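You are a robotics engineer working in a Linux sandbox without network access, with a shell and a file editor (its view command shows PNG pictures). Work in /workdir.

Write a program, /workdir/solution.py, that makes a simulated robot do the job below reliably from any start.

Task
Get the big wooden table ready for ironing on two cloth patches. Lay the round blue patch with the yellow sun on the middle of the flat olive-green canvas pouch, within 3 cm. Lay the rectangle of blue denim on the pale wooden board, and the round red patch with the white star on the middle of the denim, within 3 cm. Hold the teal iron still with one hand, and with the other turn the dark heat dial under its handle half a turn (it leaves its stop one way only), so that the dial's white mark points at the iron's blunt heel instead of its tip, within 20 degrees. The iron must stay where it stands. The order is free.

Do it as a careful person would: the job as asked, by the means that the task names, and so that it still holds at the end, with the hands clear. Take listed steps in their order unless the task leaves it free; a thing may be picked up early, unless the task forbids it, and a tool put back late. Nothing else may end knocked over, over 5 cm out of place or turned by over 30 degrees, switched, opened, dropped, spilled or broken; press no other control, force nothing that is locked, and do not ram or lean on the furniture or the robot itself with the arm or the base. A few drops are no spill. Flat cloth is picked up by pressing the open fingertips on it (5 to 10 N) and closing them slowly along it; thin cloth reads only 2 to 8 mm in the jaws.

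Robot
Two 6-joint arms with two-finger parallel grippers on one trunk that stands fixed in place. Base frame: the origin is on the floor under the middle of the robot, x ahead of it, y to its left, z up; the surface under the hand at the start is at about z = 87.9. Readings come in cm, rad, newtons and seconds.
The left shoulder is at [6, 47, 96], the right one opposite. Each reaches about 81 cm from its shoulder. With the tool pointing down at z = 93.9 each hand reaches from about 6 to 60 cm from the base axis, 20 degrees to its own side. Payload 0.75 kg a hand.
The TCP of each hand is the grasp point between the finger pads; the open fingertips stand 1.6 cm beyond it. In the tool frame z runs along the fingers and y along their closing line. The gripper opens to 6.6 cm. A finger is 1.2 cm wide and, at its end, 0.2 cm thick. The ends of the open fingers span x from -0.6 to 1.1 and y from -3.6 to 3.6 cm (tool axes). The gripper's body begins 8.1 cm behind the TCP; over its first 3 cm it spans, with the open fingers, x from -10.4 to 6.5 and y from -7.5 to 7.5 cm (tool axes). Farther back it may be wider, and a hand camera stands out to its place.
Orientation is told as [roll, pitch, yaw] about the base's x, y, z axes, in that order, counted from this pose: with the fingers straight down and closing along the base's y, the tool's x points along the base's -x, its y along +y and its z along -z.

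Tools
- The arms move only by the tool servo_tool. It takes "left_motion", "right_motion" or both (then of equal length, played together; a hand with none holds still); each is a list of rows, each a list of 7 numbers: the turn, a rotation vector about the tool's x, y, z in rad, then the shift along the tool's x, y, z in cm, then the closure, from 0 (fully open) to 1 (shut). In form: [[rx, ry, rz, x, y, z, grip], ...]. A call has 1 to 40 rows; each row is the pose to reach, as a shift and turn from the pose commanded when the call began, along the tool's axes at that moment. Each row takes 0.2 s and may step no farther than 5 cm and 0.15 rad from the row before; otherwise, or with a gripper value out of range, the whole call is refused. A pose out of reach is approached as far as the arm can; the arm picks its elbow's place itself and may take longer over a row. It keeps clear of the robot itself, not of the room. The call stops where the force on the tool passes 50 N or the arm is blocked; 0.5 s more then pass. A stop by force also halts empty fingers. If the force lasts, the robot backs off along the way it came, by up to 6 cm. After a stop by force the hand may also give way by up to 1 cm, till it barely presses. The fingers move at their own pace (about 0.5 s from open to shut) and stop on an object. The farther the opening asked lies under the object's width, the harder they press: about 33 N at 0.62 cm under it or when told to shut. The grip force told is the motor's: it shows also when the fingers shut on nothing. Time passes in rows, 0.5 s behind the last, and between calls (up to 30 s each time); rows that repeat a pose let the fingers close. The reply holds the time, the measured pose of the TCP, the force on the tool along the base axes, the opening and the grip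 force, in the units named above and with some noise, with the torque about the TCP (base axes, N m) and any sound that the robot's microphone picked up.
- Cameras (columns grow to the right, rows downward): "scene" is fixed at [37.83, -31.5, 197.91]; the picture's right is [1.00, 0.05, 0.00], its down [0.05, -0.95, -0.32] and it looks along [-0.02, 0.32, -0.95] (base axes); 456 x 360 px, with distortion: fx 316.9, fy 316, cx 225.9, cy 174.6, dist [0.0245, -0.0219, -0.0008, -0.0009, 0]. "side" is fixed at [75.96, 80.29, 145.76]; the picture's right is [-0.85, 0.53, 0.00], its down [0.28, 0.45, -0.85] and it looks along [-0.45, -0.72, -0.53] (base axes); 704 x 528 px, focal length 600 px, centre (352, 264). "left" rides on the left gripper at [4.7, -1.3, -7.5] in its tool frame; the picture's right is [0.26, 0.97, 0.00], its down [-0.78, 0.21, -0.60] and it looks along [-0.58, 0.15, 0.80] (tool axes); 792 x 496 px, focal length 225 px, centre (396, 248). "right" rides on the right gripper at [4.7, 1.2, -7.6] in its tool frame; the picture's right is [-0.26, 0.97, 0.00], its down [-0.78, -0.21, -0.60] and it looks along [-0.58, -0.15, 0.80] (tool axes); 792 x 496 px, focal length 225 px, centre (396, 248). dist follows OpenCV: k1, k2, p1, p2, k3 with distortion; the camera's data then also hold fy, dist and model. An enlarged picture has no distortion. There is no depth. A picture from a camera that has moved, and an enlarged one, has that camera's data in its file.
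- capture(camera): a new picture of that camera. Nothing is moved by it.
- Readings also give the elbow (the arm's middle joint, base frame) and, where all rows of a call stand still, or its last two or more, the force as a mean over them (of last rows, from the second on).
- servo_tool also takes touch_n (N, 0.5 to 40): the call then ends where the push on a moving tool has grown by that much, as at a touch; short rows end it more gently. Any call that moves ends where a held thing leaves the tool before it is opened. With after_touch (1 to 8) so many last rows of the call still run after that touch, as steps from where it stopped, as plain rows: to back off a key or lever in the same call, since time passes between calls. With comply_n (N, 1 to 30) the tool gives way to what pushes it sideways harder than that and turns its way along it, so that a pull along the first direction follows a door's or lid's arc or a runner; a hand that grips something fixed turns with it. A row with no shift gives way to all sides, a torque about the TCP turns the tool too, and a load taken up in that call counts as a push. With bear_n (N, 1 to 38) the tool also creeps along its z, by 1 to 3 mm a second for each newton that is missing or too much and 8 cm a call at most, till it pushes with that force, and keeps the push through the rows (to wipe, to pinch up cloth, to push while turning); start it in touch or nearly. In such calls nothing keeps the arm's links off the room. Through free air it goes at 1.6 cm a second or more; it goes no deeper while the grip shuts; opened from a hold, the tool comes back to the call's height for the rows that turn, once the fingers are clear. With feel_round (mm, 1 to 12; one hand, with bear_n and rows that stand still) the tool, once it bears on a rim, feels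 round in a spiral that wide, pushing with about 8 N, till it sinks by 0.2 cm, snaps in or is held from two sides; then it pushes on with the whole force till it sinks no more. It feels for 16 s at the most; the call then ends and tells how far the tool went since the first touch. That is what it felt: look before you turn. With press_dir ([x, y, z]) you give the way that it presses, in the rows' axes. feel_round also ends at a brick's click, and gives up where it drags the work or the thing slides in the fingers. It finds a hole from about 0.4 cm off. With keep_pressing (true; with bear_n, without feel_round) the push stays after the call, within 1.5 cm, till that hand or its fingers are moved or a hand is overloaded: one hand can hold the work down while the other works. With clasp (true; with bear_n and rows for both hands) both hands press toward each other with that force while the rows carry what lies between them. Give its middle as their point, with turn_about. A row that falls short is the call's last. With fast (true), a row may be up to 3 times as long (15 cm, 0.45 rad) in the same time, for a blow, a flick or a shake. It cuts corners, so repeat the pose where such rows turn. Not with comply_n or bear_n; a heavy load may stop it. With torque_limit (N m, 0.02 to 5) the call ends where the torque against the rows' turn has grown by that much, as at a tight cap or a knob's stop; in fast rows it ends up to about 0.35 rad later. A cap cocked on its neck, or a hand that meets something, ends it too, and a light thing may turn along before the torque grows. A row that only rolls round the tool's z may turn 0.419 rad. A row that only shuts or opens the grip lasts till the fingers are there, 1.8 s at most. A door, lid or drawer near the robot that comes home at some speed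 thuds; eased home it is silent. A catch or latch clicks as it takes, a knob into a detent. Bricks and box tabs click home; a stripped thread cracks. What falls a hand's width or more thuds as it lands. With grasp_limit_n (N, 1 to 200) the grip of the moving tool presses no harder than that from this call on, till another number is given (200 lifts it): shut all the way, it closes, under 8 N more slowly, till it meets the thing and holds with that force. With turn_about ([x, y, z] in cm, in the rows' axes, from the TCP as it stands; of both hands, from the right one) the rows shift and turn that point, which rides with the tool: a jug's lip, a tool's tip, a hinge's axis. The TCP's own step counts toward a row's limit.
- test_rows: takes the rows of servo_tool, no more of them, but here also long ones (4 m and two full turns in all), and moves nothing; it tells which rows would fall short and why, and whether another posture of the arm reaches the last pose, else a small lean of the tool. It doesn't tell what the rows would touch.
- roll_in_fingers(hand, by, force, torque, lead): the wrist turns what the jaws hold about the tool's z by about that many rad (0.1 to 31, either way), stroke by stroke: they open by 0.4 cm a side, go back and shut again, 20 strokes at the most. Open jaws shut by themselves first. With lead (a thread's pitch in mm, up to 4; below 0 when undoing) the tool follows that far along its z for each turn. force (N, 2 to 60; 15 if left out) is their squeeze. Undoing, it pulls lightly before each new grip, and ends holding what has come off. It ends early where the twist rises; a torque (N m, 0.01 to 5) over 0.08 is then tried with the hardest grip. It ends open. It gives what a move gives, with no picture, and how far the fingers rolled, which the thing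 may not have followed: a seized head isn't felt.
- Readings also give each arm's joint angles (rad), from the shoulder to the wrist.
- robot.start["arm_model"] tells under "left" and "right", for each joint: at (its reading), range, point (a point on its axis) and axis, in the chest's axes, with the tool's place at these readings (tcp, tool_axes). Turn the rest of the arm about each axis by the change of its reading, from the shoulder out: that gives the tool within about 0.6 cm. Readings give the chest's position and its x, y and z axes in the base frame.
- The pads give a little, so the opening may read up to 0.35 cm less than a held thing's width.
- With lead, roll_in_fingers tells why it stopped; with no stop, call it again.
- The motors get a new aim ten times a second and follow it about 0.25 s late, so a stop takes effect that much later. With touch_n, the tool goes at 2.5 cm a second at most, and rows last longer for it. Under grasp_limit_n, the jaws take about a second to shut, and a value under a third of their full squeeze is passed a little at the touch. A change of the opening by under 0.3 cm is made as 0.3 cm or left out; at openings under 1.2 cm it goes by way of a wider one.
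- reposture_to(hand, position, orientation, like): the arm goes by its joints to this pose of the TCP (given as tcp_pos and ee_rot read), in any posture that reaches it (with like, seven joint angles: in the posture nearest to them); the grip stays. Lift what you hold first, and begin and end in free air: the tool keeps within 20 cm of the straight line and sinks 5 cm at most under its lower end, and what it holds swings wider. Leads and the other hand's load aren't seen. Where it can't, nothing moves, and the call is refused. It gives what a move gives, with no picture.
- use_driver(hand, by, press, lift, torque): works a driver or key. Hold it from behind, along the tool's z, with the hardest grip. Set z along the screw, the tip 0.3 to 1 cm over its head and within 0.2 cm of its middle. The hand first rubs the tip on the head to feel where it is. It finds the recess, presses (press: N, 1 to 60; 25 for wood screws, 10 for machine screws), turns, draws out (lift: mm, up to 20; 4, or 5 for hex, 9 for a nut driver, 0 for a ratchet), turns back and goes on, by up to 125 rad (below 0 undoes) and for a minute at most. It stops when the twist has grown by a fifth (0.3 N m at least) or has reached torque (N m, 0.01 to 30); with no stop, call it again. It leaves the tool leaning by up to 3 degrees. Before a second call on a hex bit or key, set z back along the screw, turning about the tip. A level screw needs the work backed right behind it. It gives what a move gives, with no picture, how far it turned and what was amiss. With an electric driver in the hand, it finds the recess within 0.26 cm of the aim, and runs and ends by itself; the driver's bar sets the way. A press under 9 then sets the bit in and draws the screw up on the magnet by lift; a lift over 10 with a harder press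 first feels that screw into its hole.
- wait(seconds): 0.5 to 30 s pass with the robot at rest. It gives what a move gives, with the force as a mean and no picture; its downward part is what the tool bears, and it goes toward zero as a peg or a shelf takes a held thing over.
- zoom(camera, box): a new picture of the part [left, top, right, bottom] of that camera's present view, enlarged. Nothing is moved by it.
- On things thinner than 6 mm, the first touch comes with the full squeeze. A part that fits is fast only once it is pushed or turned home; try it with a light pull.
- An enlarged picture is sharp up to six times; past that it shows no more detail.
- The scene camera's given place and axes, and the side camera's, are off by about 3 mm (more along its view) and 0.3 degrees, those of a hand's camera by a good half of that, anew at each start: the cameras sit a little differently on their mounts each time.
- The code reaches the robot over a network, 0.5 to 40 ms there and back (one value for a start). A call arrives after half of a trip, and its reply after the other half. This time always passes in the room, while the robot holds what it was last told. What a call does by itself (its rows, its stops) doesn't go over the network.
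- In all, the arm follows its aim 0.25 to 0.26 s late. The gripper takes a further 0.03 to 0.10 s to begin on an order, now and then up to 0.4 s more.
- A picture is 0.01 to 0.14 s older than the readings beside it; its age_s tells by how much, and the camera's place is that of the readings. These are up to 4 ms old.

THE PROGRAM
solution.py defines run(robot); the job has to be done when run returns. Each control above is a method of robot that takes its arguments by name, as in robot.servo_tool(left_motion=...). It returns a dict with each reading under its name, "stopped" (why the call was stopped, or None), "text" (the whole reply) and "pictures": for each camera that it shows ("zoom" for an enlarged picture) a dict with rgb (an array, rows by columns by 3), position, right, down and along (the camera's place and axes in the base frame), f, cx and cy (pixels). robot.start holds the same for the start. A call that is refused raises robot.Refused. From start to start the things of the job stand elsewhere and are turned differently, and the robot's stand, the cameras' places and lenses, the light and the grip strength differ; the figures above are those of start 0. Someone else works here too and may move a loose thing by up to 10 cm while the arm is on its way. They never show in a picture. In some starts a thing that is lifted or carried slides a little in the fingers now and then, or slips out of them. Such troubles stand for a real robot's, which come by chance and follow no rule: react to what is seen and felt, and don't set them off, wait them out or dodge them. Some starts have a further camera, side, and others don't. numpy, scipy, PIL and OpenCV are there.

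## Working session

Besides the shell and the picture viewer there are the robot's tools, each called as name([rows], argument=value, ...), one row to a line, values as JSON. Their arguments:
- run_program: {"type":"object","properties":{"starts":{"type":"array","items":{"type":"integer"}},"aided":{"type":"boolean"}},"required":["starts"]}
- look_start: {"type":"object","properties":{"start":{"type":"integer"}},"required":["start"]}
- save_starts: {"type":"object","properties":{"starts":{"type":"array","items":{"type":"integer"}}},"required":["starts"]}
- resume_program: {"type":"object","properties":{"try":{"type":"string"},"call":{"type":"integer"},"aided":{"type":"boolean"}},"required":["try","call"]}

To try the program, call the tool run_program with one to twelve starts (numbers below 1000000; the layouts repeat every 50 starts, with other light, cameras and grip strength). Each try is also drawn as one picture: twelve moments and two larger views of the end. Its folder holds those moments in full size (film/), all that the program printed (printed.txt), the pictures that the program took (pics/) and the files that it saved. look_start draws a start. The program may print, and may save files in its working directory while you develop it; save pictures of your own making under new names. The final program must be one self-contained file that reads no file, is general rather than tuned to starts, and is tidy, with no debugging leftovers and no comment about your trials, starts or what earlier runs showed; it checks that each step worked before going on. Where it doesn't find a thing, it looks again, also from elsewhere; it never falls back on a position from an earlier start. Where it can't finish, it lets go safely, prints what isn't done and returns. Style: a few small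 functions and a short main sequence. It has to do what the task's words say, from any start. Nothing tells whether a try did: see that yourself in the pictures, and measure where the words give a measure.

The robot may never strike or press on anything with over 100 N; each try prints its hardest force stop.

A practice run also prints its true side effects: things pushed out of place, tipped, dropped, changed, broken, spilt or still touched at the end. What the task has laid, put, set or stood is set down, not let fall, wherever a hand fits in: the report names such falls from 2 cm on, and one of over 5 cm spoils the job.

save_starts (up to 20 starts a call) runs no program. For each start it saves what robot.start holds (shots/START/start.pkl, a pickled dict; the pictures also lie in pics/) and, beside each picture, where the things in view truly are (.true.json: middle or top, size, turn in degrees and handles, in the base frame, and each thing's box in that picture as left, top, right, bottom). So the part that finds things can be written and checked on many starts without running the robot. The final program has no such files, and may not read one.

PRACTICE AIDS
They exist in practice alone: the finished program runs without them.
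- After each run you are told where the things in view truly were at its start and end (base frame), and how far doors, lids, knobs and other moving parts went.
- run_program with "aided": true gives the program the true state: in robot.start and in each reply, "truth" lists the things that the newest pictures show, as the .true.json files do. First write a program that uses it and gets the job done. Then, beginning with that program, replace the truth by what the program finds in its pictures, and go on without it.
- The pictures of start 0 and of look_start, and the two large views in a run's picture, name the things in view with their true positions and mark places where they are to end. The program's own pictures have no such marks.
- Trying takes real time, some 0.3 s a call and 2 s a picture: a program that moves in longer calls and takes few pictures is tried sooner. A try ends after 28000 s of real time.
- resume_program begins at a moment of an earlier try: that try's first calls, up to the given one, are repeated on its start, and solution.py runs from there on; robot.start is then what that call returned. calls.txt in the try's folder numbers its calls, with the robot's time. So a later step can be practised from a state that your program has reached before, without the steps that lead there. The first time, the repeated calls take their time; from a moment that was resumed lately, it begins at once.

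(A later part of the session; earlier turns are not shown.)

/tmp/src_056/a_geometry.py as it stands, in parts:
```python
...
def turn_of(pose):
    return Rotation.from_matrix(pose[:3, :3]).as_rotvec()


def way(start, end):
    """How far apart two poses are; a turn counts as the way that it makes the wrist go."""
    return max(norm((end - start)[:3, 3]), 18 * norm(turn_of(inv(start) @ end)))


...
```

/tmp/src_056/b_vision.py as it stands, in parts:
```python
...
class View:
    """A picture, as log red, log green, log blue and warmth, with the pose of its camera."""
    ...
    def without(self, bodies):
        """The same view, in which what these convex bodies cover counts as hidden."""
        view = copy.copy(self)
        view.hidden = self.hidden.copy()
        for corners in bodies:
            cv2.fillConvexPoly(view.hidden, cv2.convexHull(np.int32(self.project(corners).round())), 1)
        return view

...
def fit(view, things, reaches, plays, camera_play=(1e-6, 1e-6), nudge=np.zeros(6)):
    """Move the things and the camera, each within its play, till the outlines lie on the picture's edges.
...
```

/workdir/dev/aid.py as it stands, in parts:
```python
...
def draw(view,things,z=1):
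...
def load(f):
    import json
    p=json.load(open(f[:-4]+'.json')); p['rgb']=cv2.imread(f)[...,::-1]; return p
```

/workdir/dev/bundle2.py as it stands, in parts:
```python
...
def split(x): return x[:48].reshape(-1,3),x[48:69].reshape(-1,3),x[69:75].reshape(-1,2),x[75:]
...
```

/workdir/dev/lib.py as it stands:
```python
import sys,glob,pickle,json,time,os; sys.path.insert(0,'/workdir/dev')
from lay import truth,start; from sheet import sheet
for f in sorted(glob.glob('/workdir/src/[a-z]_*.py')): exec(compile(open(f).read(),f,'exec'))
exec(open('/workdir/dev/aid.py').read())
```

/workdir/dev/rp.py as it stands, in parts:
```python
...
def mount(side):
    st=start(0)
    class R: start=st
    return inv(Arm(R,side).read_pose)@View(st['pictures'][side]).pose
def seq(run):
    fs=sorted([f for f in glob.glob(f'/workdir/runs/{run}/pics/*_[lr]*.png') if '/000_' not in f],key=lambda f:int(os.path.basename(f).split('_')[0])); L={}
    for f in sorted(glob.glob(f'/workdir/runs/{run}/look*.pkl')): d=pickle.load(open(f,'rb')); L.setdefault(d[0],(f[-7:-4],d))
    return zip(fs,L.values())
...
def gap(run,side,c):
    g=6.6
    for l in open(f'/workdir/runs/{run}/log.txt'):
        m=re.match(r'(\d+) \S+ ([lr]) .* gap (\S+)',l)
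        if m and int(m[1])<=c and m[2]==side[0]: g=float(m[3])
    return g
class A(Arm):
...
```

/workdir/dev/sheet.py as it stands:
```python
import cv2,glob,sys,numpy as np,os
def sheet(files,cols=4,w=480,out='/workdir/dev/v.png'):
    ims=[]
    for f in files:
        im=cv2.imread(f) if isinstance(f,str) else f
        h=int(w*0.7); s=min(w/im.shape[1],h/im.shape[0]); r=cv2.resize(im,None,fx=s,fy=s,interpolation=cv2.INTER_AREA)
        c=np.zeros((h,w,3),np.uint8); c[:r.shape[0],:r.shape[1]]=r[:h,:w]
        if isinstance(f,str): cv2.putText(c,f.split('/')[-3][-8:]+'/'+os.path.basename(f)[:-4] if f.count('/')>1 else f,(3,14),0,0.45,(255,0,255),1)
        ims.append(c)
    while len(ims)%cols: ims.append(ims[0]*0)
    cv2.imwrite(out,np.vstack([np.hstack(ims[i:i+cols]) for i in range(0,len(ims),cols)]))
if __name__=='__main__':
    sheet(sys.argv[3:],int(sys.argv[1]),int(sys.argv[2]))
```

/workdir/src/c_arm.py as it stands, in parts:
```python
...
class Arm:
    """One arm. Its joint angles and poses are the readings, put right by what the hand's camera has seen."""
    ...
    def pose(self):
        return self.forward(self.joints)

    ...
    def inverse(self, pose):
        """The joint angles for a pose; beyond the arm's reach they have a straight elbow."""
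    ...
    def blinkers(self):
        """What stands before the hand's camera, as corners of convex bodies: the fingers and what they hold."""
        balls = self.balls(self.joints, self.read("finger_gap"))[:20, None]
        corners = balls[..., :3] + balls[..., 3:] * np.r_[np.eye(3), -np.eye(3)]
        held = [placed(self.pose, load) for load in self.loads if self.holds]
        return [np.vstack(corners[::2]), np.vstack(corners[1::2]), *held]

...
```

View /workdir/dev/v.png

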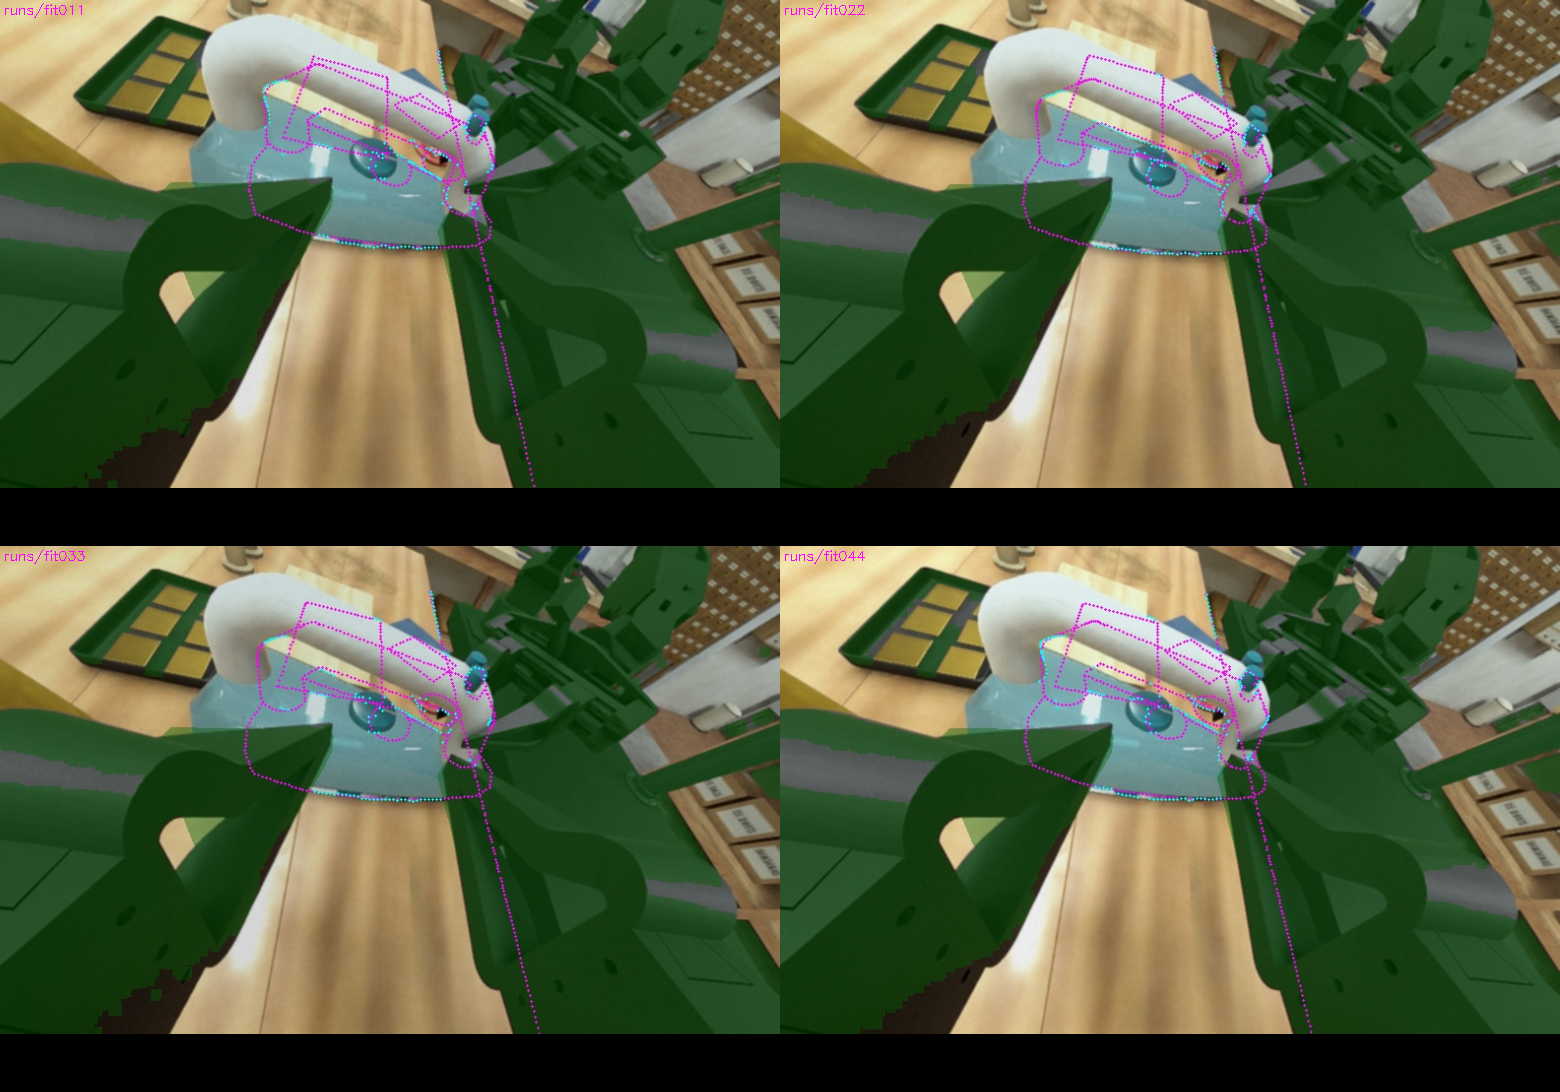

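```bash
cd /workdir; dev/lk 060_start61 20 29; dev/lk 060_start61 218 228 | grep -v err; cat dev/rp.py
```

```text
20 55.3 r glide<settle 4 [-0.8 0.1 2.8 0. ] [36.46,5.31,100.41] F [-6.0,-16.1,1.8] gap 6.6 0.1 
 err [0. 0.2 0.1] [ 1 4 -10 7 4 -13]
21 56.3 r glide<settle 2 [ 1.2 0.3 -1. 0. ] [36.39,5.07,99.83] F [4.3,19.8,-3.4] gap 6.6 0.0 
 err [-0.1 -0.1 -0.5] [ 1 4 7 -4 0 9]
22 57.2 r glide<settle 2 [ 1. -0.4 -0.1 0. ] [36.61,5.21,100.48] F [-1.3,0.6,-8.2] gap 6.6 0.0 
 err [0.1 0.1 0.2] [-2 0 -8 9 0 -7]
 look 9 [-0.1 0.1 -0.1] [-0.1 -0.3 -0. ] iron m0.78 s0.81 at [45.5 6.6] 351 d0.1 true [45.8,6.7,96.5] yaw -9.0 tilt 0 |tab 1.0 0.4
24 59.8 r glide<settle 6 [-2.2 0.3 5.4 0. ] [40.03,7.12,98.71] F [-8.0,-17.0,1.1] gap 6.6 0.1 
 err [-0. -0. 0.1] [ 0 -3 3 -3 -3 7]
25 61.7 r set_jaws<grip 1 [ 0. -0. -0. 1.] [40.14,7.16,98.68] F [-7.7,-18.8,1.3] gap 3.38 19.1 
26 62.6 l set_jaws 1 [-0. -0. 0. 0.2] [21.74,64.32,115.42] F [6.4,7.1,10.1] gap 5.29 0.0 
27 71.5 l travel<approach 40 [ 4.9 -41.5 7.8 0.2] [48.5,32.46,107.7] F [-14.7,1.6,-3.1] gap 5.29 0.1 
28 76.0 l travel<approach 20 [ 5.7 -2.4 13.6 0.2] [48.89,17.88,104.51] F [-16.3,5.0,-0.9] gap 5.29 0.1 
 err [ 0.4 0. -1.1] [ -2 19 -14 32 -9 -2]
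 look 10 [ 0.1 0.5 -0.6] [ 1.2 -0.2 1. ] iron m0.22 s0.84 at [45.2 5.8] 350 d0.8 true [45.8,6.9,96.5] yaw -10.0 tilt 0 
 look 11 [ 0.1 0.5 -0.6] [ 1.1 -0.2 1. ] iron m0.21 s0.84 at [45.2 5.8] 350 d0.8 true [45.8,6.9,96.5] yaw -10.0 tilt 0 
SETBACK the iron is not where it was
223 682.7 l set_jaws<set_fingertips 1 [-0. -0. -0. 0.8] [21.23,63.64,115.91] F [6.0,4.6,3.2] gap 1.5 0.0 
224 691.6 l travel<approach 40 [ -1.3 -21.9 19.6 0.8] [39.13,50.49,97.24] F [0.4,1.9,6.5] gap 1.5 0.0 
225 693.0 l travel<approach 4 [ 0.5 -0. 0.4 0.8] [39.25,50.03,96.78] F [0.0,1.2,6.3] gap 1.5 0.0 
 look 84 [-0. 0.5 -0.8] [ 2.7 -0.3 3.1] blue m0.89 s1.00 at [39. 50.] -2 d0.4 true [39.3,49.8,89.1] yaw -78.0 tilt 0 |tab 1.0 0.5
227 695.4 l glide<settle 5 [ 0.9 -0.3 3.7 0.8] [39.81,49.16,93.11] F [0.6,-1.2,6.6] gap 1.5 0.1 
 look 85 [-0. -0.1 -0.1] [0.3 0. 0. ] blue m0.86 s0.71 at [38.9 50.1] -2 d0.2 true [39.3,49.8,89.1] yaw -78.0 tilt 0 |tab 1.0 0.5
# replay the hand looks of aided runs: rp.py RUN...
from lib import *
import lib
from multiprocessing import Pool
def mount(side):
    st=start(0)
    class R: start=st
    return inv(Arm(R,side).read_pose)@View(st['pictures'][side]).pose
def seq(run):
    fs=sorted([f for f in glob.glob(f'/workdir/runs/{run}/pics/*_[lr]*.png') if '/000_' not in f],key=lambda f:int(os.path.basename(f).split('_')[0])); L={}
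    for f in sorted(glob.glob(f'/workdir/runs/{run}/look*.pkl')): d=pickle.load(open(f,'rb')); L.setdefault(d[0],(f[-7:-4],d))
    return zip(fs,L.values())
import re
def gap(run,side,c):
    g=6.6
    for l in open(f'/workdir/runs/{run}/log.txt'):
        m=re.match(r'(\d+) \S+ ([lr]) .* gap (\S+)',l)
        if m and int(m[1])<=c and m[2]==side[0]: g=float(m[3])
    return g
class A(Arm):
    joints=property(lambda s:s.q+s.offsets); read_pose=property(lambda s:s.raw)
def one(run):
    class R: start=None
    w=Workplace.__new__(Workplace); w.arms=[A(R,'left'),A(R,'right')]; w.missing=[]; out=[]; off=None
    for f,(k,(c,p0,T,pl,p,TR)) in seq(run):
        side=f.split('_')[-1][:-4]; a=w.arms[side=='right']; v=View(load(f)); a.raw=v.pose@inv(mount(side)); a.q=Arm(R,side).inverse(a.raw)
        a.reading={side+'_finger_gap':gap(run,side,c)}
        true=true_things(TR.values()); T=[(Table if t[0]=='table' else Thing)(*t) for t in T]
        if off is None:
            X=np.array([[*true[t.name].at[:2],1] for t in T if t.name in true]); off=np.linalg.lstsq(X,np.array([t.at[:2] for t in T if t.name in true]),rcond=None)[0]
        for t in T:
            if t.name in true:
                t.at[:2]=np.r_[true[t.name].at[:2],1]@off
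                if 'patch' not in t.name: t.yaw=true[t.name].yaw
        w.things={t.name:t for t in T}; w.capture=lambda cam:v; t=T[0]; at,yaw=t.at.copy(),t.yaw; before=inv(t.pose)@a.pose
        try: v=w.look(a,*T[:int(sum(x==1 for x in pl))]); ok=1
        except Moved: ok=0
        u=copy.copy(t); edges(v,u,4); d=inv(before)@inv(frame(about_z(t.yaw if 'patch' not in t.name else yaw),t.at))@a.pose
        out.append((run,k,side[0],t.name,ok,u.match,norm(t.at-at),np.degrees(abs(t.yaw-yaw))*('patch' not in t.name),norm(d[:3,3]),np.degrees(norm(turn_of(d))),abs(a.offsets).max()))
        if not ok or u.match<.65 or out[-1][6]>.8: cv2.imwrite(f'/tmp/rp_{run}_{k}.jpg',draw(v,T))
    return out
if __name__=='__main__':
    os.system('rm -f /tmp/rp_*'); t0=time.time(); O=sum(Pool(2).map(one,sys.argv[1:],1),[]); E=np.array([o[4:] for o in O])
    print(len(O),'looks',round(2*(time.time()-t0)/len(O),2),'s; failed',int((E[:,0]==0).sum()))
    for i,n in enumerate('match shift yaw tcp turn offs'.split()): print(n,np.percentile(E[:,i+1],[0,2,10,50,90,98,100]).round(2))
    for o in [o for o in O if not o[4] or o[5]<.65 or o[6]>.8][:int(os.environ.get('N',20))]: print(*[round(x,2) if isinstance(x,float) else x for x in o])
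```

```bash
cd /workdir/dev; cat > t23.py <<'E'
from rp import *
run,K=sys.argv[1:3]
for f,(k,(c,p0,T,pl,p,TR)) in seq(run):
    if k!=K: continue
    side=f.split('_')[-1][:-4]
    class R: start=None
    a=A(R,side); v=View(load(f)); a.raw=v.pose@inv(mount(side)); a.q=Arm(R,side).inverse(a.raw); a.reading={side+'_finger_gap':gap(run,side,c)}
    v=v.without(a.blinkers()); T=[(Table if t[0]=='table' else Thing)(*t) for t in T]; print('raw vs p0',way(v.pose,p0))
    rng=np.random.default_rng(0); O=[]
    for i in range(60):
        cam,*C=map(copy.copy,(v,*T)); n=rng.normal(size=6)*1.5; sk=rng.choice([0,2,4])
        s=fit(cam,C,(60,45,30,20,12,7,4,4)[sk:],pl,(0.8,0.035),n); O.append((s,sk,C[0].match,(cam.pose-v.pose)[:3,3].round(1),np.degrees(turn_of(cam.pose@inv(v.pose))).round(1),(C[0].at-T[0].at).round(1),n.round(1),cam,C))
    O.sort(key=lambda o:-o[0])
    for o in O[:3]+O[5:40:5]: print(round(o[0]),o[1],round(o[2],2),*o[3:7])
    print([(sk,sum(o[2]>.55 for o in O if o[1]==sk),sum(o[1]==sk for o in O)) for sk in(0,2,4)])
    cv2.imwrite('/tmp/a.jpg',draw(v,T)); cv2.imwrite('/tmp/b.jpg',draw(*O[0][-2:]))
E
OMP_NUM_THREADS=1 python3 t23.py 060_start61 010; python3 sheet.py 2 780 /tmp/a.jpg /tmp/b.jpg
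```

```text
raw vs p0 0.028601348184365043
20 0 0.73 [-0.4 -0.6 -2.5] [ 4.4  3.5 -0.2] [0.3 1.1 0. ] [-0.4  0.1 -1.3 -0.8 -0.  -2.2]
20 0 0.73 [-0.4 -0.6 -2.5] [ 4.4  3.5 -0.2] [0.3 1.1 0. ] [-2.  -1.5 -0.   0.1 -1.1 -1.9]
20 0 0.73 [-0.4 -0.6 -2.5] [ 4.4  3.5 -0.2] [0.3 1.1 0. ] [-1.6 -1.5 -1.   1.1 -1.8 -2.2]
20 2 0.73 [-0.4 -0.6 -2.5] [ 4.4  3.5 -0.2] [0.3 1.1 0. ] [-0.7 -2.9 -2.   1.6 -0.1 -0.4]
13 0 0.73 [-0.4 -0.4 -2.5] [ 4.4  3.5 -0.2] [0.3 1.2 0. ] [-0.7  2.1  0.2  3.5 -1.2  0.9]
-4 0 0.21 [ 0.1  0.5 -0.6] [ 1.1 -0.2  1. ] [-0.2 -0.8  0. ] [ 1.  -0.3  0.5 -0.5  0.5 -1.6]
-6 4 0.28 [0.1 0.5 0.4] [ 1.6 -0.3 -0.4] [-0.4 -0.7  0. ] [ 2.2  2.9  2.7  2.   0.5 -1.8]
-10 2 0.24 [0.3 0.7 0.5] [ 0.6 -0.1 -0.3] [-0.7 -1.1  0. ] [-0.6  1.1  2.1 -1.6 -0.9  1.4]
-15 4 0.15 [-0.3 -0.3 -0.3] [-0.3  3.9 -1.4] [0.1 0.4 0. ] [-2.  -2.1  0.8  1.5 -0.2 -1.6]
-19 4 0.11 [ 0.6 -0.2  0. ] [ 1.  -3.4  1.4] [-0.7  0.3  0. ] [ 0.7 -0.6 -0.3 -0.8 -4.4  0.2]
[(0, np.int64(8), np.int64(19)), (2, np.int64(2), np.int64(17)), (4, np.int64(2), np.int64(24))]
```

View /workdir/dev/v.png

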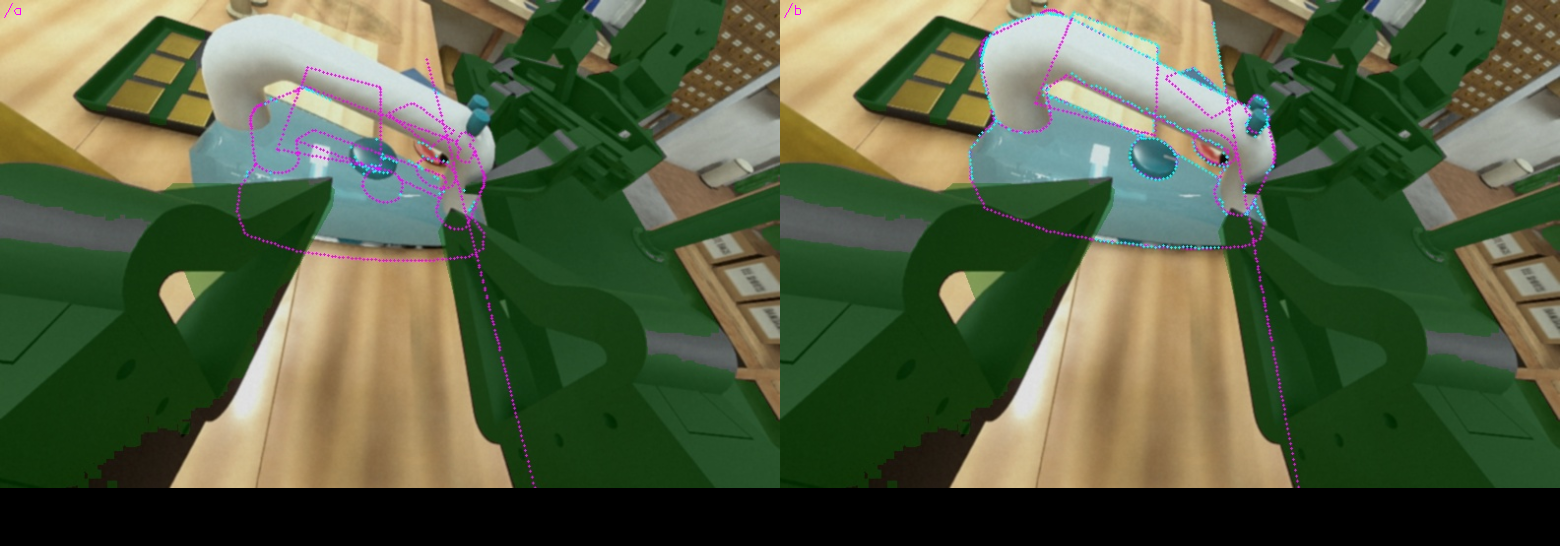

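```bash
cd /workdir; wc -l src/*; cat dev/mk; cat src/a_geometry.py src/b_vision.py
```

```text
  220 src/a_geometry.py
  224 src/b_vision.py
  195 src/c_arm.py
  178 src/d_work.py
  129 src/e_slide.py
  130 src/f_lay.py
  114 src/g_dial.py
   58 src/h_main.py
 1248 total
#!/bin/bash
cd /workdir; if [ -z "$1" ]; then cat src/*.py > solution.py; else cat src/*.py dev/aid.py dev/dbg.py dev/$1.py > solution.py; fi; python3 -m py_compile solution.py && wc -l solution.py
"""Lay out two patches and a piece of denim for ironing, and turn the iron's heat dial.

Lengths are in cm, angles in rad, and poses are 4 x 4 matrices in the base frame.
"""
import copy
import itertools

import cv2
import numpy as np
from numpy.linalg import inv, norm
from scipy.optimize import linprog
from scipy.spatial import ConvexHull
from scipy.spatial.transform import Rotation


class Setback(Exception):
    """A step did not go as it should and has to be started again."""


class Moved(Setback):
    """A thing is not where it was last seen."""


# ---------------------------------------------------------------- geometry

UP = np.array([0.0, 0.0, 1.0])


def about_y(angle):
    c, s = np.cos(angle), np.sin(angle)
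    return np.array([[c, 0, s], [0, 1, 0], [-s, 0, c]])


def about_z(angle):
    c, s = np.cos(angle), np.sin(angle)
    return np.array([[c, -s, 0], [s, c, 0], [0, 0, 1]])


def toward(heading):
    return about_z(heading)[:, 0]


def heading_of(vector):
    return np.arctan2(vector[1], vector[0])


def wrapped(angle, period=2 * np.pi):
    return (angle + period / 2) % period - period / 2


def frame(axes, at, point=(0, 0, 0)):
    """The pose with these axes that has its own `point` at `at`."""
    pose = np.eye(4)
    pose[:3, :3], pose[:3, 3] = axes, at - axes @ point
    return pose


def shifted(pose, by):
    return frame(pose[:3, :3], pose[:3, 3] + by)


def placed(pose, points):
    return np.asarray(points) @ pose[:3, :3].T + pose[:3, 3]


def turn_of(pose):
    return Rotation.from_matrix(pose[:3, :3]).as_rotvec()


def way(start, end):
    """How far apart two poses are; a turn counts as the way that it makes the wrist go."""
    return max(norm((end - start)[:3, 3]), 18 * norm(turn_of(inv(start) @ end)))


def between(start, end, share, point=(0, 0, 0)):
    """A pose on the way between two others, on which their `point` goes straight."""
    turn = Rotation.from_rotvec(share * turn_of(inv(start) @ end)).as_matrix()
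    return frame(start[:3, :3] @ turn, placed(start + share * (end - start), point), point)


def eased(count):
    """Shares of a way that begins and ends slowly."""
    return (1 - np.cos(np.pi * np.arange(1, count + 1) / count)) / 2


# ---------------------------------------------------------------- the things

def ring(radius, z, x=0.0, y=0.0):
    return np.array([radius * toward(a) + (x, y, z) for a in np.arange(24) * np.pi / 12])


def ball(radius, z=0.0, x=0.0):
    return np.vstack([ring(radius * np.cos(a), z + radius * np.sin(a), x) for a in np.linspace(-1.5, 1.5, 9)])


def slab(length, width, *heights):
    return np.array(list(itertools.product((-length / 2, length / 2), (-width / 2, width / 2), heights)))


DIAL_X, DIAL_FOOT, DIAL_TOP = 1.5, 7.55, 8.3
HANDLE = np.array([(1.96, 6.3, -6.95), (1.74, 10.9, -5.8), (1.46, 12.6, -4.3),
                   (1.33, 13.3, 8.6), (1.65, 10.9, 11.6), (1.92, 7.6, 11.9)])  # radius, z, x


def iron_parts():
    """The iron's convex parts with their colours; its x runs from the tip to the heel."""
    half = np.array([(-13.8, 0, 1.5), (-12.1, 1.25, 0.75), (-6.7, 3.15, 0.75), (-1.6, 4.35, 0.55), (4, 5.4, 0.8),
                     (9, 5.7, 0.55), (14.1, 5.5, 1.45), (-12, 0, 4.5), (-8, 2.1, 4), (-2, 3.7, 4.55),
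                     (14, 5.15, 4.85), (-8, 0, 7.5), (0.4, 1.7, 7.6), (2.2, 3.25, 6.85), (13.55, 4.1, 7.1)])
    knots = [ring(*HANDLE[0]), *(ball(*knot) for knot in HANDLE[1:-1]), ring(*HANDLE[-1])]
    parts = [("teal", [half, half * (1, -1, 1)]),
             ("dark", [ring(2.03, DIAL_FOOT, DIAL_X), ring(1.93, DIAL_TOP - 0.1, DIAL_X)])]
    parts += [("white", pair) for pair in zip(knots, knots[1:])]
    parts += [("dark", [ring(0.55, 13.7, -4, y), ring(0.55, 14.5, -4, y)]) for y in (-0.83, 0.83)]
    return [(colour, np.vstack(points)) for colour, points in parts]


PATCH_RADIUS, BASE_HEIGHT = 3.6, 2.0
DISC = np.vstack([ring(PATCH_RADIUS - 0.1, 0.03), ring(PATCH_RADIUS, 0.15), ring(PATCH_RADIUS - 0.1, 0.3)])
SHAPES = {
    "iron": iron_parts(),
    "pouch": [("olive", np.vstack([ball(0.8) + corner for corner in slab(15.4, 10.4, 0.8, 1.2)]))],
    "board": [("pale", slab(24, 14, 1.95, 2))],
    "denim": [("blue", slab(11, 8.5, 0, 0.3))],
    "blue patch": [("blue", DISC)],
    "red patch": [("red", DISC)],
}
BASES = {"blue patch": ("pouch",), "denim": ("board",), "red patch": ("board", "denim")}  # from the bottom up
HULLS = {name: [ConvexHull(points).equations for _, points in parts] for name, parts in SHAPES.items()}
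FOOTPRINTS = {name: ConvexHull(parts[0][1][:, :2]) for name, parts in SHAPES.items()}

# Mixes of a view's channels in which each colour stands out from what lies round it.
TINTS = {"blue": (-1, 0, 1, 0), "red": (1, -1, 0, 0), "olive": (-1.6, 1.6, -0.6, 0), "pale": (-1.6, 3, -1.1, 0),
         "teal": (-1.6, 1.6, 0, 0), "white": (0.7, -0.3, 0.9, 0), "dark": (-1, 0.4, 0, 0), "wood": (0, 0, 0, 1)}


def outside(planes, points):
    """How far the points lie outside a convex hull, given by its planes."""
    return (points @ planes[:, :-1].T + planes[:, -1]).max(-1)


class Thing:
    """Something of known shape, with the middle of its foot `at` and its length along `yaw`, tilted by a matrix."""

    def __init__(self, name, at, yaw, tilt=np.eye(3)):
        self.name, self.at, self.yaw, self.tilt = name, np.array(at, float), yaw, tilt
        self.match = self.seen = 0.0

    @property
    def pose(self):
        return frame(self.tilt @ about_z(self.yaw), self.at)

    @property
    def corners(self):
        return placed(self.pose, np.vstack([points for _, points in SHAPES[self.name]]))

    @property
    def top(self):
        return np.r_[self.at[:2], self.corners[:, 2].max()]

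    @property
    def rim(self):
        return placed(self.pose, [self.extents(self.yaw + a)[0] * toward(a) for a in np.arange(60) * np.pi / 30])

    def beyond_rim(self, points):
        """How far the points lie outside it, seen from above."""
        return outside(FOOTPRINTS[self.name].equations, placed(inv(self.pose), points)[..., :2])

    def extents(self, heading):
        """How far from its middle its rim and its farthest corner lie along a heading."""
        footprint, along = FOOTPRINTS[self.name], toward(heading - self.yaw)[:2]
        return 1 / max(footprint.equations[:, :2] @ along / -footprint.equations[:, 2]), max(footprint.points @ along)

    def distance(self, points):
        return np.min([outside(hull, placed(inv(self.pose), points)) for hull in HULLS[self.name]], axis=0)

    def outline(self, view):
        """Points on its outline in a view, with their outward normals in the picture and their tints."""
        parts = [(colour, placed(self.pose, corners)) for colour, corners in SHAPES[self.name]]
        hulls = [ConvexHull(view.project(corners), qhull_options="QJ") for _, corners in parts]
        found = []
        for i, ((colour, corners), hull) in enumerate(zip(parts, hulls)):
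            loop = np.r_[hull.vertices, hull.vertices[0]]
            sides = np.diff(hull.points[loop], axis=0)
            lengths = np.clip(norm(sides, axis=1), 1e-9, 600)
            marks = np.arange(0, lengths.sum(), 4)
            k, share = np.divmod(np.interp(marks, np.r_[0, lengths.cumsum()], np.arange(len(loop))), 1)
            k = np.minimum(k.astype(int), len(sides) - 1)
            first, second = corners[loop[k]], corners[loop[k + 1]]
            points = first + share[:, None] * (second - first)
            normals = sides[k, ::-1] * (1, -1) / (norm(sides[k], axis=1, keepdims=True) + 1e-9)
            keep = np.minimum(view.depth(first), view.depth(second)) > 1
            for j, (other_colour, _) in enumerate(parts):
                if j > i or (j < i and other_colour == colour):
                    keep &= outside(hulls[j].equations, view.project(points) + normals) > 0
            found.append((points[keep], normals[keep], np.tile(TINTS[colour], (keep.sum(), 1))))
        return [np.vstack(column) for column in zip(*found)]


class Table(Thing):
    """The table top: `at` lies on its near edge and `yaw` points across it."""

    def beyond_rim(self, points):
        return (self.at - points) @ toward(self.yaw)

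    def distance(self, points):
        return np.maximum(points[..., 2] - self.at[2], self.beyond_rim(points))

    def outline(self, view):
        points = placed(self.pose, np.outer(np.arange(-55, 55, 0.35), (0, 1, 0)))
        points = points[view.depth(points) > 3]
        marks = norm(np.diff(view.project(points), axis=0), axis=1).cumsum() // 4
        points = points[np.unique(marks, return_index=True)[1]]
        along, inward = (view.project(points + toward(self.yaw + a) / 10) - view.project(points)
                         for a in (np.pi / 2, 0))
        normals = along[:, ::-1] * (1, -1) / norm(along, axis=1, keepdims=True)
        normals *= -np.sign((normals * inward).sum(1, keepdims=True))
        return points, normals, np.tile(TINTS["wood"], (len(points), 1))


# ---------------------------------------------------------------- seeing

CELL = 0.35
GRID = np.dstack(np.meshgrid(np.arange(10, 82, CELL), np.arange(-70, 76, CELL), indexing="ij"))
CONTRASTS = {"iron": 0.4, "pouch": 0.3, "board": 0.15, "denim": 0.4, "blue patch": 0.3, "red patch": 0.2}


class View:
    """A picture, as log red, log green, log blue and warmth, with the pose of its camera."""

    def __init__(self, picture):
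        axes = np.array([picture["right"], picture["down"], picture["along"]]).T
        self.pose = frame(axes, np.array(picture["position"]))
        self.focal = np.array([picture["f"], picture.get("fy", picture["f"])])
        self.centre = np.array([picture["cx"], picture["cy"]]) - 0.5
        rgb = picture["rgb"]
        self.size = np.array(rgb.shape[1::-1])
        if "dist" in picture:
            lens = np.r_[np.c_[np.diag(self.focal), self.centre], [[0, 0, 1]]]
            rgb = cv2.undistort(rgb, lens, np.array(picture["dist"], float))
        rgb = cv2.GaussianBlur(np.float32(rgb), (0, 0), 0.7)
        self.channels = np.dstack([np.log(rgb + 25), rgb @ np.float32([1.25, 0, -1]) / 200])
        top = rgb.max(2)
        black = np.float32((top < 85) & (top - rgb.min(2) < 10 + 0.2 * top))
        self.hidden = cv2.morphologyEx(black, cv2.MORPH_OPEN, np.ones((9, 9)))  # by the robot

    def depth(self, points):
        return (points - self.pose[:3, 3]) @ self.pose[:3, 2]

    def project(self, points):
        local = placed(inv(self.pose), points)
        return local[..., :2] / np.maximum(local[..., 2:], 0.5) * self.focal + self.centre

    def colour(self, pixels):
        return cv2.remap(self.channels, np.float32(pixels), None, cv2.INTER_LINEAR, borderMode=cv2.BORDER_REPLICATE)

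    def shows(self, pixels):
        """Whether the pixels lie in the picture and are not hidden."""
        return cv2.remap(self.hidden, np.float32(pixels), None, cv2.INTER_LINEAR, borderValue=1) < 0.3

    def without(self, bodies):
        """The same view, in which what these convex bodies cover counts as hidden."""
        view = copy.copy(self)
        view.hidden = self.hidden.copy()
        for corners in bodies:
            cv2.fillConvexPoly(view.hidden, cv2.convexHull(np.int32(self.project(corners).round())), 1)
        return view

    def box_round(self, points):
        """The part of the picture that holds the points, or None where they lie outside it."""
        pixels = self.project(points)
        low, high = np.clip([pixels.min(0), pixels.max(0)], 0, self.size).astype(int)
        return [*low.tolist(), *high.tolist()] if min(high - low) >= 16 else None


def edges(view, thing, reach):
    """The outline's visible points and normals, with the offset and weight of an edge within `reach` pixels."""
    points, normals, tints = thing.outline(view)
    thing.match = thing.seen = 0.0
    if not len(points):
        return points, normals, np.zeros(0), np.zeros(0)
    steps, spacing = np.linspace(-1.4 * reach, 1.4 * reach, 29, retstep=True)
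    pixels = view.project(points)[:, None] + steps[:, None] * normals[:, None]
    along = normals[:, None, ::-1] * (1, -1)
    shade = np.mean([(view.colour(pixels + k * along) * tints[:, None]).sum(2) for k in (-1.3, 0, 1.3)], axis=0)
    window = np.ones((1, 9), np.uint8)
    if isinstance(thing, Table):  # the robot's own stand may lie right behind the table's edge
        window[:, 2:] = 0
    seen = cv2.erode(np.uint8(view.shows(pixels)), window)
    if thing.name == "denim" and seen.any():  # edges between quite other colours do not count
        shade = np.maximum(shade, np.percentile(shade[seen > 0], 85) - 0.6)
    drop = cv2.filter2D(shade, -1, np.array([[1, 2, 3, 3, 0, -3, -3, -2, -1]]) / 9)
    k = (drop * seen)[:, 4:-4].argmax(1) + 4
    before, peak, after = (drop[np.arange(len(k)), k + d] for d in (-1, 0, 1))
    offsets = steps[k] + spacing * np.clip((before - after) / (2 * (before - 2 * peak + after) - 1e-9), -1, 1)
    seen = seen[:, 14] > 0
    good = seen & (peak >= np.maximum(before, after)) & (peak > 0.03)
    thing.seen = seen.mean()
    near = abs(offsets) < np.maximum(reach / 2, 0.13 * view.focal[0] / view.depth(points))
    thing.match = (good & near).sum() / max(seen.sum(), 1)
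    return points[seen], normals[seen], offsets[seen], (good * np.minimum(peak / 0.12, 1))[seen]


def fit(view, things, reaches, plays, camera_play=(1e-6, 1e-6), nudge=np.zeros(6)):
    """Move the things and the camera, each within its play, till the outlines lie on the picture's edges.

    The camera begins `nudge` plays off its place. Returns a score for how much of the outlines has found an edge.
    """
    def move(step):
        view.pose = frame(Rotation.from_rotvec(step[3:6]).as_matrix() @ view.pose[:3, :3], view.pose[:3, 3] + step[:3])
        for thing, (x, y, yaw) in zip(things, step[6:].reshape(-1, 3)):
            thing.at, thing.yaw = thing.at + (x, y, 0), thing.yaw + yaw

    play = np.r_[np.repeat(camera_play, 3), np.outer(plays, (1, 1, 0.1)).ravel()]
    total = play * np.r_[nudge, np.zeros(3 * len(things))]
    move(total)
    for reach in reaches:
        axes, eye = view.pose[:3, :3], view.pose[:3, 3]
        past_iron = view.without(thing.corners for thing in things if thing.name == "iron")
        equations = []
        for i, thing in enumerate(things):
            points, normals, offsets, weights = edges(view if thing.name == "iron" else past_iron, thing, reach)
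            local = (points - eye) @ axes
            gain = normals * view.focal / local[:, 2:]
            gain = np.c_[gain, -(gain * local[:, :2]).sum(1) / local[:, 2]] @ axes.T
            rows = np.zeros((len(points), len(play)))
            rows[:, :6] = -np.c_[gain, np.cross(points - eye, gain)]
            rows[:, 6 + 3 * i:9 + 3 * i] = np.c_[gain[:, :2], np.cross(points - thing.at, gain)[:, 2]]
            equations.append((rows, offsets, weights, np.full(len(rows), i)))
        rows, offsets, weights, owners = (np.concatenate(column) for column in zip(*equations))
        step = np.zeros(len(play))
        for scale in reach * np.array([2, 1, 0.5, 0.3, 0.3]):
            trust = weights / (1 + ((offsets - rows @ step) / scale) ** 2) ** 2 / (reach / 2) ** 2
            step = np.linalg.solve(rows.T * trust @ rows + np.diag(play ** -2),
                                   rows.T * trust @ offsets - total / play ** 2)
        total += step
        move(step)
    return np.maximum(np.bincount(owners, trust * (reach / 2) ** 2 - 0.3), 0).sum() - 3 * norm(total / play) ** 2


def fit_hand_view(view, things, plays, camera_play):
    """The camera's pose and copies of the things, from the best of wide and narrow fits with different beginnings."""
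    nudges = np.r_[np.zeros((3, 6)), 1.8 * np.eye(3, 6), -1.8 * np.eye(3, 6)]
    fits = []
    for nudge, skipped in itertools.zip_longest(nudges, (0, 4), fillvalue=2):
        camera, *copies = map(copy.copy, (view, *things))
        score = fit(camera, copies, (60, 45, 30, 20, 12, 7, 4, 4)[skipped:], plays, camera_play, nudge)
        fits.append((score, camera.pose, copies))
    return max(fits, key=lambda found: found[0])[1:]


def fit_close_up(view, thing):
    """A copy of the thing, from the best of fits that begin at its place and round it."""
    reaches = view.focal[0] / view.depth(thing.at) * np.array([1.5, 1.2, 1, 0.8, 0.8])
    copies = [Thing(thing.name, thing.at + by, thing.yaw, thing.tilt) for by in (0, *ring(1.2, 0)[::4])]
    return max(copies, key=lambda found: fit(view, [found], reaches, [2]))


def is_plain_to_see(view, thing):
    """Whether a fitted thing has found its outline, and a patch also the emblem in its middle."""
    rings = view.colour(view.project(placed(thing.pose, [ring(0.5, 0.3), ring(2.2, 0.3)])))
    middle, field = np.median(rings @ TINTS[SHAPES[thing.name][0][0]], axis=1)
    has_outline = thing.match > (0.8 if thing.name == "denim" else 0.7) and thing.seen > 0.4
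    return has_outline and (field - middle > 0.22 or not thing.name.endswith("patch"))


def from_above(view, colour, height):
    """The picture's tint on GRID at a height, and where it is seen."""
    pixels = view.project(np.dstack([GRID, np.full(GRID.shape[:2], height)]))
    return view.colour(pixels) @ np.float32(TINTS[colour]), np.float32(view.shows(pixels))


def stencils(name, yaw):
    """The cells just inside a thing's rim, and the cells that have another colour."""
    half = int((norm(SHAPES[name][0][1][:, :2], axis=1).max() + 2) / CELL)
    axis = np.arange(-half, half + 1) * CELL
    beyond = Thing(name, (0, 0, 0), yaw).beyond_rim(np.dstack(np.meshgrid(axis, axis, 0, indexing="ij")))
    inner, outer = beyond < 0, (beyond >= 0) & (beyond < 1.6)
    if name != "iron":
        inner &= beyond > -2.2
    if name.endswith("patch"):
        outer |= beyond < -2.6
    return np.float32(inner / inner.sum()), np.float32(outer / outer.sum())


def candidates(view, name, table_height, count=3):
    """The likeliest places of a thing in a view."""
    colour, corners = SHAPES[name][0]
    shade, seen = from_above(view, colour, table_height + corners[:, 2].mean())

    def statistics(stencil):
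        share, first, second = (cv2.filter2D(seen * shade ** k, -1, stencil, borderType=0) for k in range(3))
        share = np.maximum(share, 1e-3)
        return share, first / share, np.maximum(second / share - (first / share) ** 2, 0)

    def score(yaw):
        (seen_in, mean_in, spread_in), (seen_out, mean_out, spread_out) = map(statistics, stencils(name, yaw))
        step = mean_in - mean_out
        clearness = step / np.sqrt(step ** 2 + 2 * (spread_in + spread_out) + CONTRASTS[name] ** 2 / 4)
        return clearness * np.clip(np.minimum(seen_out + 0.2, seen_in) / 0.7, 0, 1)

    yaws = np.radians(np.arange(0, 360 if name == "iron" else 1 if name.endswith("patch") else 180, 7.5))
    scores, found = np.array([score(yaw) for yaw in yaws]), []
    for _ in range(count):
        k, i, j = np.unravel_index(scores.argmax(), scores.shape)
        found.append(Thing(name, (*GRID[i, j], table_height), yaws[k]))
        scores[:, norm(GRID - GRID[i, j], axis=2) < 6] = -1
    return found


def find_table(view, height):
    """The long straight line ahead of the robot at which the wood begins."""
    shade, _ = from_above(view, "wood", height)
    rise = np.clip(cv2.filter2D(shade, -1, np.array([[-1, -1, -1, 0, 1, 1, 1]]).T / 3), -0.3, 0.6)
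    columns = np.flatnonzero(abs(GRID[0, :, 1]) < 55)

    def strength(line):
        row, yaw = line
        rows = np.round(row - np.tan(yaw) * GRID[0, columns, 1] / CELL).astype(int)
        return rise[np.clip(rows, 0, len(rise) - 1), columns].mean()

    row, yaw = max(itertools.product(range(len(rise) // 2), np.arange(-0.3, 0.3, 0.005)), key=strength)
    table = Table("table", (GRID[row, 0, 0], 0, height), yaw)
    fit(view, [table], (4, 3, 3), [1])
    return table


def mark_turn(view, iron, expected):
    """How far the dial's mark is turned clockwise from the iron's tip, or None where glare hides it."""
    turns = np.radians(np.arange(-16, 290, 2))
    dial = placed(iron.pose, (DIAL_X, 0, DIAL_TOP + 0.1))

    def along_mark(aside):
        bar = np.linspace((0.9, aside, 0), (1.55, aside, 0), 9)
        return view.colour(view.project(np.array([dial + bar @ about_z(iron.yaw + np.pi - t).T for t in turns])))

    def ridge(width):
        left, right = ((along_mark(0) - along_mark(aside))[..., 0] for aside in (width, -width))
        return np.percentile(np.minimum(left, right), 30, axis=1)

    strength = np.maximum(ridge(0.2), ridge(0.3)) / (1 + (turns - expected) ** 2)
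    return turns[strength.argmax()] if strength.max() > 0.18 else None
```

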